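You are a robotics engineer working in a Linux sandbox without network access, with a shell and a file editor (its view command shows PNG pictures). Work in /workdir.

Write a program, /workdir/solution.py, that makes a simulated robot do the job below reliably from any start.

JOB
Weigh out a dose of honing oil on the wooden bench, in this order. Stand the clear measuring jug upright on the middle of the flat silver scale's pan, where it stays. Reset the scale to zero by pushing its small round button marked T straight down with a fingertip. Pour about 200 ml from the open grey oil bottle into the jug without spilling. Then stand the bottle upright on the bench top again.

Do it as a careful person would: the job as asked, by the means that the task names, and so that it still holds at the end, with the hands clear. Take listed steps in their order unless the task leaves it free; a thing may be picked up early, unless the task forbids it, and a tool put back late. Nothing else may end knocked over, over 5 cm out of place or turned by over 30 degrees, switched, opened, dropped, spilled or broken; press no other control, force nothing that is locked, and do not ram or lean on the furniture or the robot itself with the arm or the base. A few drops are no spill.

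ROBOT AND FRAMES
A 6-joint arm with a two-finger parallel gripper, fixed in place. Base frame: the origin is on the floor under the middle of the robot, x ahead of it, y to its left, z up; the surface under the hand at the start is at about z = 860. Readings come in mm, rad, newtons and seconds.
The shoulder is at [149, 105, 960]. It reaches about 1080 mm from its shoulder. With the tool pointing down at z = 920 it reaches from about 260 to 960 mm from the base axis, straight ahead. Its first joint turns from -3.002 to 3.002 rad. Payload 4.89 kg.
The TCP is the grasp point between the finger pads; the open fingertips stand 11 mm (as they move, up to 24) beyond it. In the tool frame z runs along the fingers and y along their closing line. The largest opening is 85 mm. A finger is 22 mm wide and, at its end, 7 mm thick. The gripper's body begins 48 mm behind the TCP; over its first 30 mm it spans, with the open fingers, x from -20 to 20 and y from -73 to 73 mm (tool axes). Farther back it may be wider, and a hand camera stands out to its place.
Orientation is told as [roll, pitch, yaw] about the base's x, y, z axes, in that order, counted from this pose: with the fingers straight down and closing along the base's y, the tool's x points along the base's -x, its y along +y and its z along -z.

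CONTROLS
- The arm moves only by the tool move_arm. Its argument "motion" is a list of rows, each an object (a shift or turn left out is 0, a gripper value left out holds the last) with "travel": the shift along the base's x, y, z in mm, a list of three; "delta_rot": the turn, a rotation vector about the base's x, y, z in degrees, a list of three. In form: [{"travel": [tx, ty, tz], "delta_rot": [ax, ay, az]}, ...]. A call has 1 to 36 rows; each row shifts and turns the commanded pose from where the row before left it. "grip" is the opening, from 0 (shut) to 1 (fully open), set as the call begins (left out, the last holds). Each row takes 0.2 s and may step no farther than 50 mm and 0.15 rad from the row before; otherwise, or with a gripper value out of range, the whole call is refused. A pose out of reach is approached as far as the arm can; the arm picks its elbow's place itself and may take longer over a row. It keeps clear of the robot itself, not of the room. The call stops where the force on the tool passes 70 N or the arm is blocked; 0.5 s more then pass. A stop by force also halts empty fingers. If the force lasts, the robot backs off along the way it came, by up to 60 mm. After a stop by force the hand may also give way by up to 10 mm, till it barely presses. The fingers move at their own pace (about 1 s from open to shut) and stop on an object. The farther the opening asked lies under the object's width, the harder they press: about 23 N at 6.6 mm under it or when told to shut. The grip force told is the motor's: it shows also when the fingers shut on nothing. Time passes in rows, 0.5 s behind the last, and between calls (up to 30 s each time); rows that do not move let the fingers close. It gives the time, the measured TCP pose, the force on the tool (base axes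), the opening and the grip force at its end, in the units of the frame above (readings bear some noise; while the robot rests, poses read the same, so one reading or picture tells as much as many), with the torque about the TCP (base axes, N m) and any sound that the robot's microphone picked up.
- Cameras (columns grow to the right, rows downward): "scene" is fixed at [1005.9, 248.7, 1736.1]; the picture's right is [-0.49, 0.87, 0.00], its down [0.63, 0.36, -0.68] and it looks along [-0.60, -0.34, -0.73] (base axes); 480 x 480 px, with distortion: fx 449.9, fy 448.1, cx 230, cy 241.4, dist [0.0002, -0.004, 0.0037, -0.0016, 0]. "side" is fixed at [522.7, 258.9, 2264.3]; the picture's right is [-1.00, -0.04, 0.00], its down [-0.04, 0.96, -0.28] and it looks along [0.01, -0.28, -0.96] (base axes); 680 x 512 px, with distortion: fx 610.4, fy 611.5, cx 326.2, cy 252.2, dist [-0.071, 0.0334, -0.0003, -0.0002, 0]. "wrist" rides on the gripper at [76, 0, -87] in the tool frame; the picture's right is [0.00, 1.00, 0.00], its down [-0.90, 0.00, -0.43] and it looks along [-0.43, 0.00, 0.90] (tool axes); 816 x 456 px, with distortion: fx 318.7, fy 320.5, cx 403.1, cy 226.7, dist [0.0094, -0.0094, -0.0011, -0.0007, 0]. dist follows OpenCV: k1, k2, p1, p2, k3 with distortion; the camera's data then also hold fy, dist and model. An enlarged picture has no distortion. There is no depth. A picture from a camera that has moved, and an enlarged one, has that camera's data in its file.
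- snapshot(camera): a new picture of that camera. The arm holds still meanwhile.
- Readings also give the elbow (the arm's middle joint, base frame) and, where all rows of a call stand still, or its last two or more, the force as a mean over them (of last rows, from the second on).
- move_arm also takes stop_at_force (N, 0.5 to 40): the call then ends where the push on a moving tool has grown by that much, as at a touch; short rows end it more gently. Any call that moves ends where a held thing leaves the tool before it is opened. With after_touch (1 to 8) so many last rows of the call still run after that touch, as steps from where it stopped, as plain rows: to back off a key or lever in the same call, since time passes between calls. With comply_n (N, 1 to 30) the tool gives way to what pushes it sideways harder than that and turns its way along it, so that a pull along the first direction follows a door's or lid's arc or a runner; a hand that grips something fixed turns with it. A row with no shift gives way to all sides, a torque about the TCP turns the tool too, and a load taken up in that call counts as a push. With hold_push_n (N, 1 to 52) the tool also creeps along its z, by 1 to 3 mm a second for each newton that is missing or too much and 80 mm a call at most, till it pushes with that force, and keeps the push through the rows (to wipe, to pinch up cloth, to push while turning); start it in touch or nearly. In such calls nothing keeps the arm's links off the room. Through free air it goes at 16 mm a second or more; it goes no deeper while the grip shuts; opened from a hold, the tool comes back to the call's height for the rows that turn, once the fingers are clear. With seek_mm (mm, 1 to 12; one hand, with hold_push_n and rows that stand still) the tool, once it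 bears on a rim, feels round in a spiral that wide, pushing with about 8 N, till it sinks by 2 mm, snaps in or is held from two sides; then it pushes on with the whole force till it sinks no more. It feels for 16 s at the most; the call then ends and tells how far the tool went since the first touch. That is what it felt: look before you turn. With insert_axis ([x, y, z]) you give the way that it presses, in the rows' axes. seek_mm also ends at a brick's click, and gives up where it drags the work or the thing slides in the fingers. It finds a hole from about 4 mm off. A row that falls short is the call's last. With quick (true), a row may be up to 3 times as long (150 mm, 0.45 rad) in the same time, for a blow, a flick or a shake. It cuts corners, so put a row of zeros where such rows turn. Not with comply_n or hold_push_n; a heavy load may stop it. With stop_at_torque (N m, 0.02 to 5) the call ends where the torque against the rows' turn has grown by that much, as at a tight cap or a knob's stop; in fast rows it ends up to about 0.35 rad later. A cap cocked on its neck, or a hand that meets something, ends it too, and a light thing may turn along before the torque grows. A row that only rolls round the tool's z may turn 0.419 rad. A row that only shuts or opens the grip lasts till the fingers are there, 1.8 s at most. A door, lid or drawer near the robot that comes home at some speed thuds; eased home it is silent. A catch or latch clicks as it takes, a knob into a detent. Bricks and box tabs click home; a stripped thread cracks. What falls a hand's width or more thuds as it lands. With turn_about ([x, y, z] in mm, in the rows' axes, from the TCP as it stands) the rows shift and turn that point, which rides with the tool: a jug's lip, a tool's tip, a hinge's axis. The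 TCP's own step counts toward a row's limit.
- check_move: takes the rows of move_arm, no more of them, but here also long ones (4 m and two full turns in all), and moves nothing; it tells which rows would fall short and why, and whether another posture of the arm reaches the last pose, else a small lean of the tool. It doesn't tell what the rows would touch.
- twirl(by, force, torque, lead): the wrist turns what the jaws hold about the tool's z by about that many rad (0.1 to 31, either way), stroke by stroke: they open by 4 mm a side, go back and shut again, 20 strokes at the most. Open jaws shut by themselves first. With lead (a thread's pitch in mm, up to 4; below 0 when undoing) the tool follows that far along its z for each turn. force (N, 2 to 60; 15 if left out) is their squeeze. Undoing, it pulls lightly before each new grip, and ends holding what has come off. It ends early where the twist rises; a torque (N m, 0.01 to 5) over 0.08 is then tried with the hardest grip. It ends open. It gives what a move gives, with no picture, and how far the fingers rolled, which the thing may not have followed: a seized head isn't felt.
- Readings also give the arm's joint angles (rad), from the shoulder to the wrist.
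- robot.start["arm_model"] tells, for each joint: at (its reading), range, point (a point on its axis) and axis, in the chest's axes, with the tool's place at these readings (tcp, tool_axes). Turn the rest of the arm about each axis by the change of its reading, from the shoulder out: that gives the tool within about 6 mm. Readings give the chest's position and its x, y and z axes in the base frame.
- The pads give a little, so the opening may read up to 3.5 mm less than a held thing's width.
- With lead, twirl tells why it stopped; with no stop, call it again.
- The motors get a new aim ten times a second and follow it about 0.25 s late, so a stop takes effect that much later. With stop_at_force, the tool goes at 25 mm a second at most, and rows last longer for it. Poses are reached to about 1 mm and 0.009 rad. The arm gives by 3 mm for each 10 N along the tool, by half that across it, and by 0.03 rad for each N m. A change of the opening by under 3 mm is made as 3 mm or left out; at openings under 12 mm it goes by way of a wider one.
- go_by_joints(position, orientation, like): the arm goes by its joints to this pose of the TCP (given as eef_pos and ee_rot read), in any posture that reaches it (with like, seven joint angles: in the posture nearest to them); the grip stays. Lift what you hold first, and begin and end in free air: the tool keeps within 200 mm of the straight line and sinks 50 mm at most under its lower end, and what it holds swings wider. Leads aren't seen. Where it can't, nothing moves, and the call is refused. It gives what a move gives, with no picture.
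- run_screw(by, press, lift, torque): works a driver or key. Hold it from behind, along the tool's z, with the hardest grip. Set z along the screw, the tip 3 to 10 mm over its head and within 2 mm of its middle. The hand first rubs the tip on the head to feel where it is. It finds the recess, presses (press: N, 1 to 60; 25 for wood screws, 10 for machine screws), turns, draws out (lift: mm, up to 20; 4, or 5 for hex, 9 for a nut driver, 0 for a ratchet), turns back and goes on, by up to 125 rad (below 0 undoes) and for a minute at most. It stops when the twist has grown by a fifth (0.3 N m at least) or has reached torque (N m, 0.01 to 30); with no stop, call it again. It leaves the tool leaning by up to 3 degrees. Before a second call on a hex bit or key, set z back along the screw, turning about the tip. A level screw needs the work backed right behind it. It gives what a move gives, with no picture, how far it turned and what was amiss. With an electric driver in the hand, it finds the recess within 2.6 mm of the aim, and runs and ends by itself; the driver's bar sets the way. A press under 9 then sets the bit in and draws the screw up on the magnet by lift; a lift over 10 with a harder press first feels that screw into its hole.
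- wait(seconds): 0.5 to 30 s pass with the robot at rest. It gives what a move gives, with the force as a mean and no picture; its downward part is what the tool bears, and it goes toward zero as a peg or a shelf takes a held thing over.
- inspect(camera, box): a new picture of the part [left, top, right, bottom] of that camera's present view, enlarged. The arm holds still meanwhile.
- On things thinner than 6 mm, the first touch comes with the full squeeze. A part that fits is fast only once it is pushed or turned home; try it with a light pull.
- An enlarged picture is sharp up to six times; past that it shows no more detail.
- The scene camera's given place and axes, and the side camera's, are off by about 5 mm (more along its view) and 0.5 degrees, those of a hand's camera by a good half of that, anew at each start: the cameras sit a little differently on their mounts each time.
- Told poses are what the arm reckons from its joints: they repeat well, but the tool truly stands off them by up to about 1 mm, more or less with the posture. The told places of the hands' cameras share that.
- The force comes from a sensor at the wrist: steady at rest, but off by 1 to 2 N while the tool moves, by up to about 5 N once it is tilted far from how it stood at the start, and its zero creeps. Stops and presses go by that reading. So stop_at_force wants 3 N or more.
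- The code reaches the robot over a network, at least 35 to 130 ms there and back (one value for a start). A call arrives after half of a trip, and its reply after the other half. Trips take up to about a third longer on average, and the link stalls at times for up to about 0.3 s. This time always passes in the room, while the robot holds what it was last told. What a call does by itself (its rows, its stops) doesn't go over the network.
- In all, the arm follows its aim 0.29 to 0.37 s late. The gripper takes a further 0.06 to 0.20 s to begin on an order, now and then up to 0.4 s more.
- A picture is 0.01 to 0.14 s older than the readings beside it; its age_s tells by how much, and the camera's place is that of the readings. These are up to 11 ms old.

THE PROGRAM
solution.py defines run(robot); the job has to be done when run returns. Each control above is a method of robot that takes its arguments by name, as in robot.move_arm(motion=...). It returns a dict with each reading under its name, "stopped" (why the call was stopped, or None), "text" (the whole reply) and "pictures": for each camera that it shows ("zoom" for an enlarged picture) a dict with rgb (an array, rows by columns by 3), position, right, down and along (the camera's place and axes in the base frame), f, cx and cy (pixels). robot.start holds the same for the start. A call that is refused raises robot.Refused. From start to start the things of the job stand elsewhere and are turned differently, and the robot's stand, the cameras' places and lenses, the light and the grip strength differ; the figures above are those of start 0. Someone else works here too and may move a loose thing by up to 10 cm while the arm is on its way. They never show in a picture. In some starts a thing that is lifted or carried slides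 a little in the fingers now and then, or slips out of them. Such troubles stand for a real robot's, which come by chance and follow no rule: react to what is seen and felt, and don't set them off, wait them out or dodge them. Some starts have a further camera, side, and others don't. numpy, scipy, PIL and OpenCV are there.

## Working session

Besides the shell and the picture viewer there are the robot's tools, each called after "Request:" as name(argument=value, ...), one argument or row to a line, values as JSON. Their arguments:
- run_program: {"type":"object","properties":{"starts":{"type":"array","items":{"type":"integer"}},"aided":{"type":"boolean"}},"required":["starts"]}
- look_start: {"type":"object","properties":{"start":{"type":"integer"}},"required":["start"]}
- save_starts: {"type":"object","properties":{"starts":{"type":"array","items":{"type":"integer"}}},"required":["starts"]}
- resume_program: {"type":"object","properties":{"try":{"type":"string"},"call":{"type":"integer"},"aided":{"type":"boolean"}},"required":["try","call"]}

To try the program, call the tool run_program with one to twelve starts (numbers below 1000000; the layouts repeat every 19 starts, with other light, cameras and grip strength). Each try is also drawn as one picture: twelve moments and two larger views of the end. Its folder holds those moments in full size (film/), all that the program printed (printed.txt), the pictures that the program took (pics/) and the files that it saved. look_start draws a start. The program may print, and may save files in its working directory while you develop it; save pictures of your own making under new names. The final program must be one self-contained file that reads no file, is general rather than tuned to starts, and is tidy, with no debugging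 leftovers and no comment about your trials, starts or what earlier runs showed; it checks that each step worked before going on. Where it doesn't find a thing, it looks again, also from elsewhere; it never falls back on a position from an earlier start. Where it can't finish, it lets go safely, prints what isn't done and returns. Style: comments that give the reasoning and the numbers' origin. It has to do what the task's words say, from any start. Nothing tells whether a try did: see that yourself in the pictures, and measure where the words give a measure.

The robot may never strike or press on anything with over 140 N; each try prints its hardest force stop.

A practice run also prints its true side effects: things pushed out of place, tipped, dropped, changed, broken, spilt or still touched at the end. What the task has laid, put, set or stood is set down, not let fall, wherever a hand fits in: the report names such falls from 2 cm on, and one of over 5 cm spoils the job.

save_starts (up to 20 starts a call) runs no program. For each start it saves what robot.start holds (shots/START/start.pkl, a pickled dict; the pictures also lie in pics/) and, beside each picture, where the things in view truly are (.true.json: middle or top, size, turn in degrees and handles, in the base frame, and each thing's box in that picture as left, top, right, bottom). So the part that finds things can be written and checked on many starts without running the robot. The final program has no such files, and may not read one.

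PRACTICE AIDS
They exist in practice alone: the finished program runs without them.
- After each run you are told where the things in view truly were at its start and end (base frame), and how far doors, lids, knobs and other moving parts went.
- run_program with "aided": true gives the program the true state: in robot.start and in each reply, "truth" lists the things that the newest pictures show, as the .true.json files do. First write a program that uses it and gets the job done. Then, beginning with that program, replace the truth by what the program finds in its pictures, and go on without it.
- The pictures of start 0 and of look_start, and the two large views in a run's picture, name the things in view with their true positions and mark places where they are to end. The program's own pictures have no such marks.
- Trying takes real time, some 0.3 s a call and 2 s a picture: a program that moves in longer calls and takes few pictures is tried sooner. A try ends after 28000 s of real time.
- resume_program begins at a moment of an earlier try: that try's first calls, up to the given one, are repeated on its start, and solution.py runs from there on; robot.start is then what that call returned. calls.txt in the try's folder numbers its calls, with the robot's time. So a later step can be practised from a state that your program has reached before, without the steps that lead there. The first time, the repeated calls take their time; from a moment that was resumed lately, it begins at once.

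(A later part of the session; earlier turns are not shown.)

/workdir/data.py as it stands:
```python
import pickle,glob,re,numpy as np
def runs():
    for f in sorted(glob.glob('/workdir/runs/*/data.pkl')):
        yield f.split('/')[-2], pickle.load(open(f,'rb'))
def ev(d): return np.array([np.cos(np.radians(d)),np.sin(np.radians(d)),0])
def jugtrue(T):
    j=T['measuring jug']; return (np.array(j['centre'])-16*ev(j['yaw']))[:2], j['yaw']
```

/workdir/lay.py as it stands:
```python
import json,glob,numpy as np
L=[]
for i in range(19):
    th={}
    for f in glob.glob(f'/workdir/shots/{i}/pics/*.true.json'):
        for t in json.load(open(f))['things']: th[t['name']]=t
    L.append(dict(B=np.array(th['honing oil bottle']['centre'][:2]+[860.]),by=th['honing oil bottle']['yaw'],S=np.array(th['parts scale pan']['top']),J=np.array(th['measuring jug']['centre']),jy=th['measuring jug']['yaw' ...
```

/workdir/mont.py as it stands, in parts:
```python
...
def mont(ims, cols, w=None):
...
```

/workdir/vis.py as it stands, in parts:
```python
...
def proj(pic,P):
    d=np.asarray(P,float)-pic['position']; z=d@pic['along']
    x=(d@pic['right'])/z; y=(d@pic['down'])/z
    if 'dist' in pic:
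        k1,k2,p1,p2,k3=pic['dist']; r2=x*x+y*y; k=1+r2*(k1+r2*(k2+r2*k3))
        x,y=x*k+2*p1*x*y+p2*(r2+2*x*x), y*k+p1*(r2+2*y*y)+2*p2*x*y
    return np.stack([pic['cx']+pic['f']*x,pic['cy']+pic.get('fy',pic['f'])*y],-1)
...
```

```bash
cd /workdir && cat > t1.py <<'E'
from data import *; import cv2; from mont import mont
ims=[]
for n,d in runs():
    if n in('008_start0','011_start9'):
        for tag,p,T in d:
            i=p['rgb'][:,:,::-1].copy(); cv2.putText(i,n+' '+tag,(3,20),0,.7,(0,255,255),2); ims.append(i)
        print(n,[ (t,p['rgb'].shape) for t,p,T in d])
        print({k:(v.get('centre') or v.get('top'),v.get('size'),v.get('yaw')) for k,v in T.items()})
cv2.imwrite('v/a.png',mont(ims[9:],3,600))
E
python t1.py; python -c "
from lay import L
for i,l in enumerate(L): print(i,l['J'][:2].round(),round(l['jy']),'S',l['S'][:2].round(),'B',l['B'][:2].round(),round(l['by']),l['bench'])"
```

```text
008_start0 [('survey', (456, 816, 3)), ('survey', (456, 816, 3)), ('survey', (456, 816, 3)), ('scale', (456, 816, 3)), ('scalez', (453, 816, 3)), ('jug', (456, 816, 3)), ('jugz', (453, 816, 3)), ('bottle', (456, 816, 3)), ('bottlez', (453, 816, 3))]
{'measuring jug': ([503.0, -449.0, 932.0], [173.0, 120.0, 145.0], 89.0), 'parts scale pan': ([718.0, -206.0, 878.0], [146.0, 140.0], -90.0), 'parts scale tare button': ([614.0, -261.0, 879.0], None, None), 'honing oil bottle': ([600.0, 195.0, 971.0], [117.0, 58.0, 223.0], -109.0), 'checking bench top': ([790.0, -180.0, 860.0], [1560.0, 760.0], 90.0), 'gauge plunger': ([953.0, -180.0, 1056.0], None, None), 'parts scale': ([700.0, -206.0, 869.0], [170.0, 220.0, 18.0], -90.0), 'honed gear blank': ([839.0, 29.0, 884.0], [84.0, 83.0, 12.0], -20.0), 'green peg tray': ([790.0, -515.0, 893.0], [330.0, 210.0, 65.0], -90.0), 'blue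 peg tray': ([790.0, 129.0, 893.0], [330.0, 210.0, 65.0], -90.0), 'lid': ([530.0, 350.0, 871.0], [40.0, 40.0, 22.0], 90.0), 'sponge': ([790.0, 374.0, 876.0], None, None)}
011_start9 [('survey', (456, 816, 3)), ('survey', (456, 816, 3)), ('survey', (456, 816, 3)), ('scale', (456, 816, 3)), ('scalez', (453, 816, 3)), ('jug', (456, 816, 3)), ('jugz', (453, 816, 3)), ('bottle', (456, 816, 3)), ('bottlez', (453, 816, 3)), ('pinch', (456, 816, 3)), ('held', (456, 816, 3)), ('held', (456, 816, 3)), ('onscale', (456, 816, 3)), ('onscalez', (453, 816, 3)), ('neck', (456, 816, 3))]
{'measuring jug': ([672.0, -140.0, 950.0], [173.0, 120.0, 145.0], -46.0), 'parts scale pan': ([661.0, -130.0, 878.0], [146.0, 140.0], -90.0), 'parts scale tare button': ([557.0, -185.0, 879.0], None, None), 'honing oil bottle': ([441.0, 70.0, 971.0], [117.0, 58.0, 223.0], 15.0), 'checking bench top': ([790.0, -130.0, 860.0], [1560.0, 760.0], 90.0), 'parts scale': ([643.0, -130.0, 869.0], [170.0, 220.0, 18.0], -90.0), 'honed gear blank': ([782.0, 205.0, 884.0], [84.0, 83.0, 12.0], -70.0), 'gauge plunger': ([953.0, -130.0, 1056.0], None, None), 'green peg tray': ([790.0, -465.0, 893.0], [330.0, 210.0, 65.0], -90.0), 'blue peg tray': ([733.0, 205.0, 893.0], [330.0, 210.0, 65.0], -90.0), 'top bench drawer': ([596.0, -620.0, 710.0], None, None), 'lid': ([530.0, 400.0, 871.0], [40.0, 40.0, 22.0], 90.0)}
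0 [ 503. -449.] 89 S [ 718. -206.] B [600. 195.] -109 [790.0, -180.0, 860.0]
1 [ 449. -145.] 98 S [704. -80.] B [594. 124.] -79 [740.0, -80.0, 860.0]
2 [ 566. -470.] -150 S [718. -83.] B [465. 197.] 138 [790.0, -130.0, 860.0]
3 [ 529. -333.] 141 S [ 810. -130.] B [679. 242.] -32 [840.0, -130.0, 860.0]
4 [ 509. -403.] 68 S [ 590. -180.] B [391.   8.] -60 [740.0, -180.0, 860.0]
5 [ 547. -496.] 82 S [ 665. -130.] B [496. 298.] -41 [790.0, -130.0, 860.0]
6 [ 473. -374.] -13 S [ 718. -143.] B [ 491. -127.] 137 [790.0, -80.0, 860.0]
7 [ 448. -418.] 80 S [ 791. -130.] B [678.  87.] -109 [790.0, -130.0, 860.0]
8 [ 574. -373.] -82 S [ 718. -174.] B [551.  98.] 29 [790.0, -130.0, 860.0]
9 [ 537. -431.] -2 S [ 661. -130.] B [441.  70.] 15 [790.0, -130.0, 860.0]
10 [ 473. -414.] 65 S [ 659. -130.] B [446. 173.] -128 [790.0, -130.0, 860.0]
11 [ 489. -581.] -169 S [ 645. -180.] B [528.  79.] -88 [790.0, -180.0, 860.0]
12 [ 526. -508.] -154 S [ 768. -241.] B [605. -75.] 170 [840.0, -180.0, 860.0]
13 [ 455. -530.] -67 S [ 792. -180.] B [633. 210.] 80 [790.0, -180.0, 860.0]
14 [ 559. -133.] 116 S [ 816. -130.] B [719.  96.] 112 [840.0, -130.0, 860.0]
15 [ 501. -456.] -128 S [743. -80.] B [391.  73.] 70 [740.0, -80.0, 860.0]
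16 [ 564. -468.] 80 S [ 718. -133.] B [490. -45.] -41 [790.0, -80.0, 860.0]
17 [ 557. -420.] 60 S [ 707. -130.] B [563. 120.] -92 [840.0, -130.0, 860.0]
18 [ 476. -480.] 84 S [ 718. -178.] B [533. 110.] -177 [790.0, -130.0, 860.0]
```

View /workdir/v/a.png

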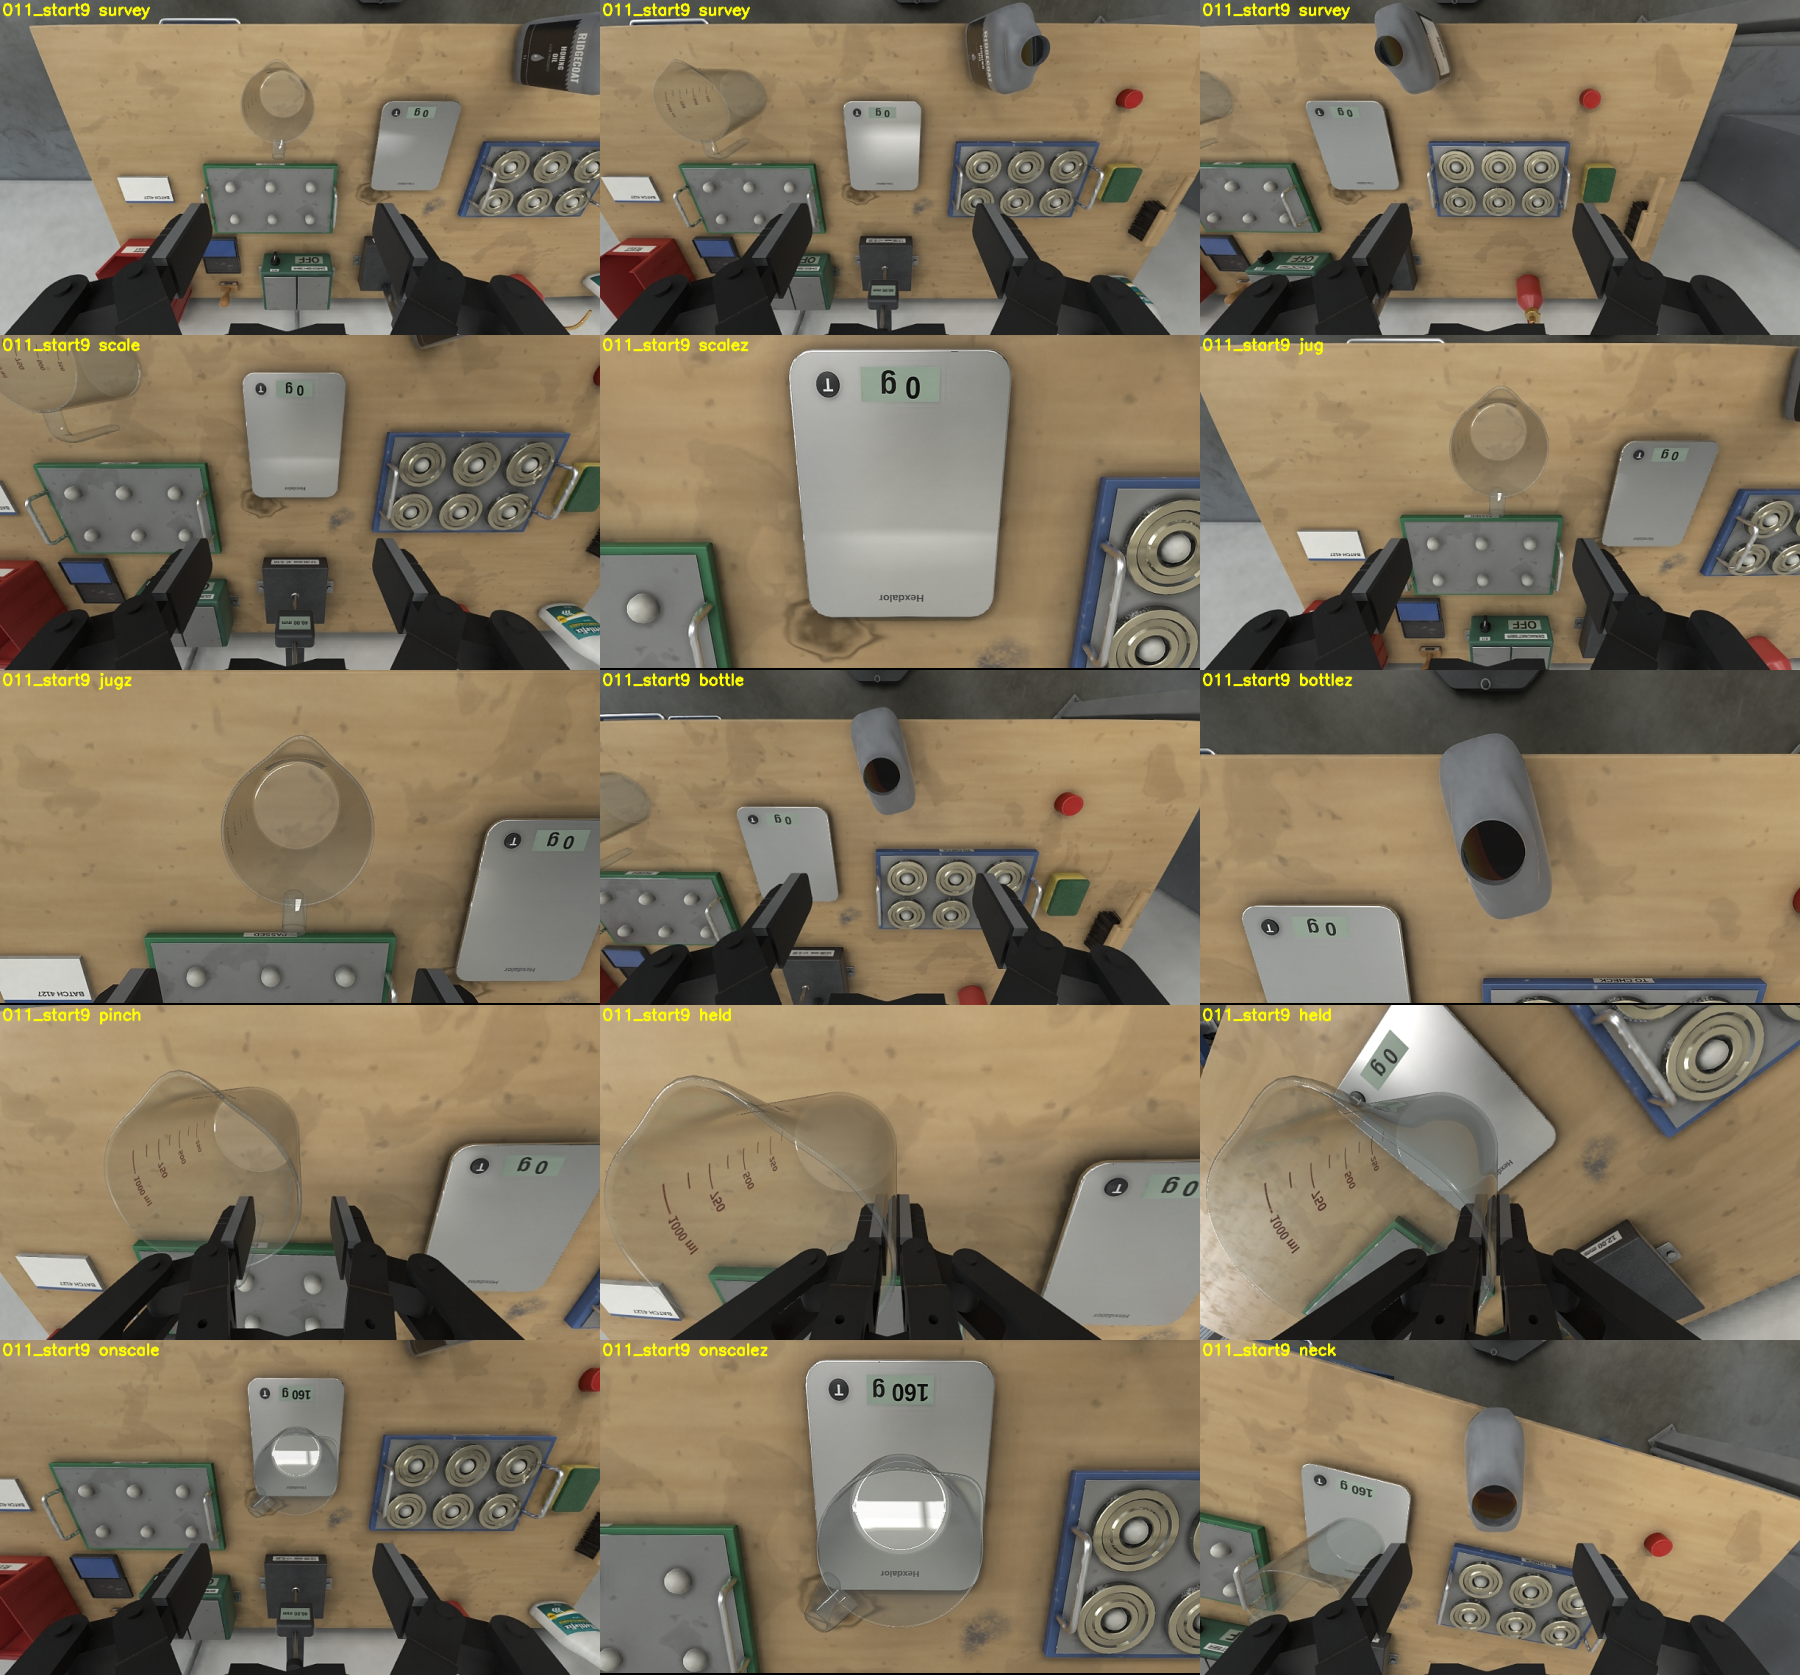

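View /workdir/start0/pics/000_side.png

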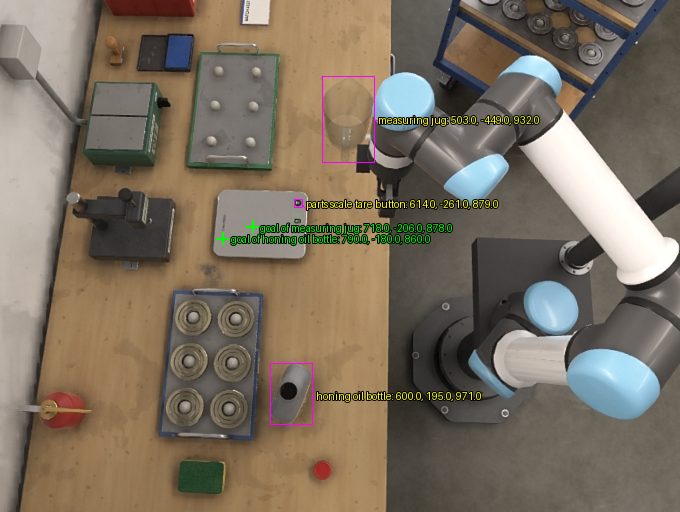

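```bash
cd /workdir && cat > t2.py <<'E'
from data import *; import cv2; from mont import mont
def chroma(rgb,sg=1.0):
    L=np.log(cv2.GaussianBlur(rgb.astype(np.float32),(0,0),sg)+4)
    return np.dstack([L[...,0]-L[...,1],L[...,1]-L[...,2]]),L.mean(2)
ims=[]
for n,d in runs():
    c,l=chroma(d[1][1]['rgb']); sel=c[40:200,100:700].reshape(-1,2); ll=l[40:200,100:700].ravel()
    m=sel.sum(1)>np.percentile(sel.sum(1),40); w=np.median(sel[m],0); print(n,w.round(3),np.exp(np.median(ll[m])).round(),sel[m].std(0).round(3))
    if n in('008_start1','008_start3','011_start14','011_start7'):
      for k in(0,1,6):
        c,l=chroma(d[k][1]['rgb']); s=c.sum(2)/w.sum()
        ims.append(np.uint8(np.clip((s-.3)/.9,0,1)*255))
cv2.imwrite('v/a.png',mont(ims,3,660))
E
python t2.py; ls runs/011_start10; cat runs/011_start10/calls.txt | tail -30
```

```text
008_start0 [0.197 0.297] 149.0 [0.101 0.02 ]
008_start1 [0.161 0.319] 126.0 [0.008 0.014]
008_start2 [0.133 0.3  ] 134.0 [0.01  0.012]
008_start3 [0.195 0.306] 150.0 [0.05  0.015]
008_start4 [0.185 0.293] 120.0 [0.057 0.029]
008_start5 [0.203 0.346] 125.0 [0.008 0.011]
011_start10 [0.145 0.297] 132.0 [0.011 0.013]
011_start11 [0.164 0.311] 125.0 [0.106 0.029]
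011_start13 [0.174 0.339] 146.0 [0.104 0.02 ]
011_start14 [0.17 0.29] 118.0 [0.046 0.015]
011_start7 [0.167 0.317] 109.0 [0.008 0.011]
011_start8 [0.171 0.305] 114.0 [0.01 0.02]
011_start9 [0.164 0.306] 129.0 [0.009 0.02 ]
calls.txt
data.pkl
film
film.png
pics
printed.txt
solution.py
28 35.8 s move_arm
29 37.3 s move_arm
30 38.9 s move_arm
31 39.0 s snapshot
32 40.3 s move_arm
33 42.4 s move_arm
34 43.8 s move_arm
35 45.5 s move_arm
36 47.6 s move_arm
37 47.6 s snapshot
38 47.7 s inspect
39 50.4 s move_arm
40 51.5 s move_arm
41 51.5 s snapshot
42 53.2 s move_arm
43 54.8 s wait
44 57.3 s move_arm
45 59.2 s move_arm
46 60.8 s wait
47 62.0 s move_arm
48 63.4 s move_arm
49 65.3 s move_arm
50 67.8 s move_arm
51 70.1 s move_arm
52 72.4 s move_arm
53 74.8 s move_arm
54 77.5 s move_arm
55 78.7 s move_arm
56 80.6 s move_arm
57 81.7 s move_arm
```

View /workdir/v/a.png

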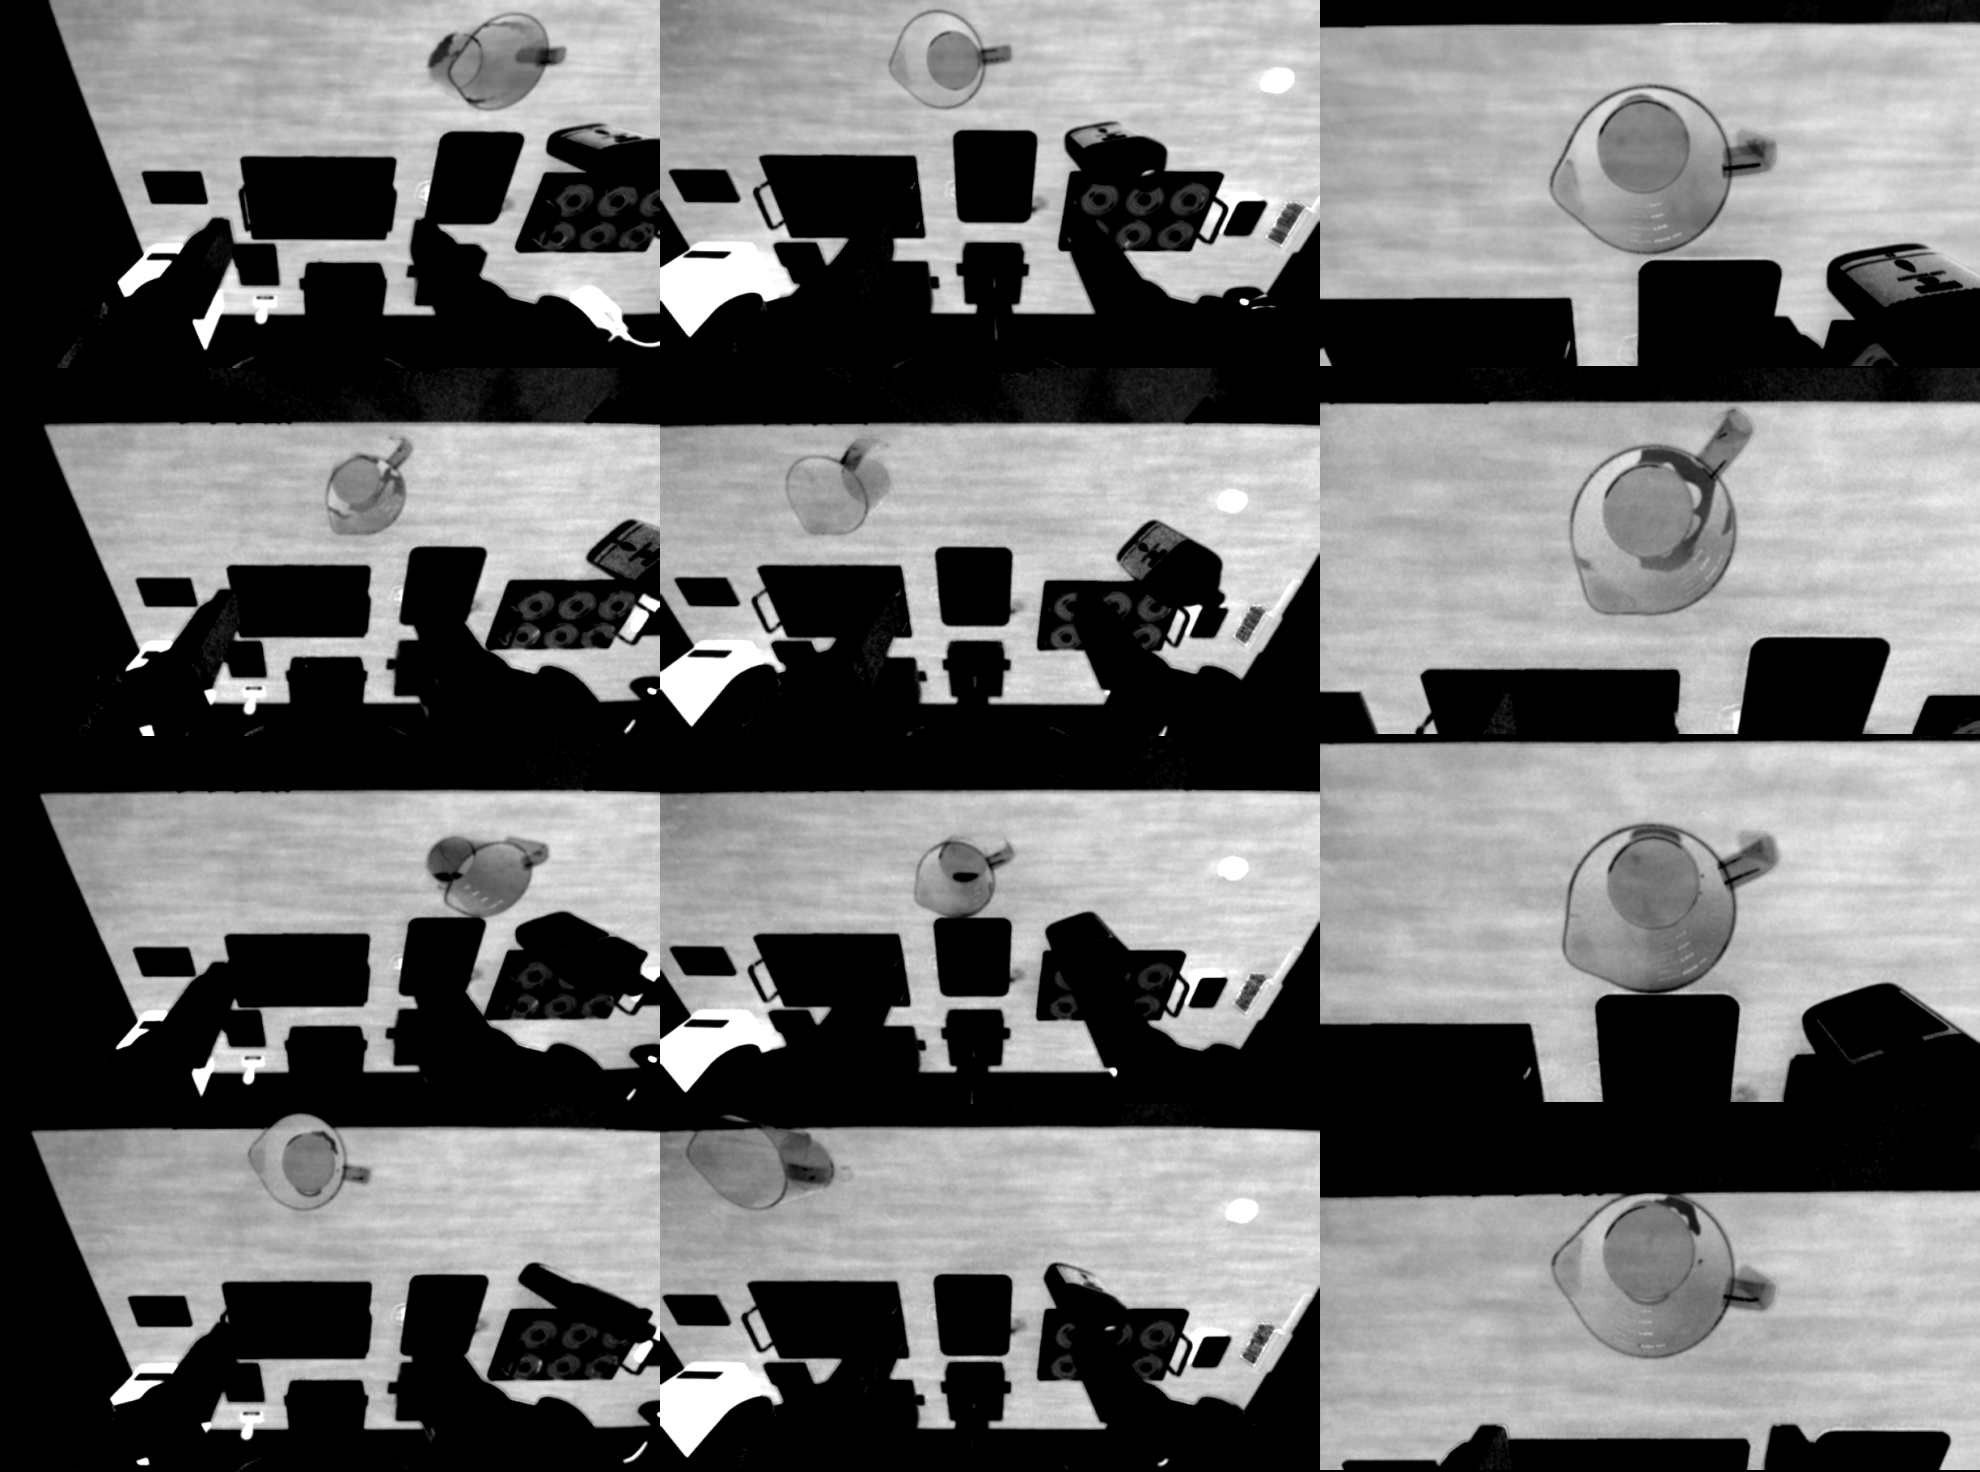

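```bash
cd /workdir && cat > t3.py <<'E'
from data import *; import cv2; from mont import mont; from vis import proj
def rect(p,img,c,yaw,h,s=3):
    a=np.arange(-h,h,1/s); X,Y=np.meshgrid(a,a)
    uv=proj(p,np.array(c)+X[...,None]*ev(yaw)+Y[...,None]*ev(yaw+90)).astype(np.float32)
    return cv2.remap(img,uv[...,0],uv[...,1],cv2.INTER_LINEAR)
def grid(im,h,s=3):
    im=np.uint8(np.clip(im,0,255)); 
    if im.ndim==2: im=cv2.cvtColor(im,cv2.COLOR_GRAY2BGR)
    for x in range(-(h//20)*20,h,20):
        cv2.putText(im,str(x),(int((x+h)*s)-8,12),0,.35,(0,255,0))
        for y in range(-(h//20)*20,h,20): cv2.circle(im,(int((x+h)*s),int((y+h)*s)),1,(0,255,0),-1)
    return im
J=[];B=[];S=[];B2=[];one=[]
for n,d in runs():
    for tag,p,T in d:
        L=np.log(cv2.GaussianBlur(p['rgb'].astype(np.float32),(0,0),1)+4); s=(L[...,0]-L[...,2])/.48
        if tag=='jugz':
            c,y=jugtrue(T); J.append(rect(p,s,[*c,1005],y,110))
        if tag=='bottlez':
            b=T['honing oil bottle']; B.append(rect(p,p['rgb'][...,::-1].astype(np.float32),[*b['centre'][:2],1070],b['yaw'],110)); B2.append(rect(p,p['rgb'][...,::-1].astype(np.float32),[*b['centre'][:2],1008],b['yaw'],110))
        if tag=='scalez':
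            S.append(rect(p,p['rgb'][...,::-1].astype(np.float32),T['parts scale pan']['top'],0,132,2.5))
cv2.imwrite('v/a.png',mont([grid((np.mean(J,0)-.3)/.9*255,110),grid(np.mean(B,0)*1.4,110),grid(np.mean(S,0),132,2.5),grid((J[0]-.3)/.9*255,110),grid(B2[3]*1.4,110),grid(S[2],132,2.5)],3))
cv2.imwrite('v/b.png',mont([np.uint8(np.clip(b*1.3,0,255)) for b in B2],5,380))
E
python t3.py
```

```text
(no output)
```

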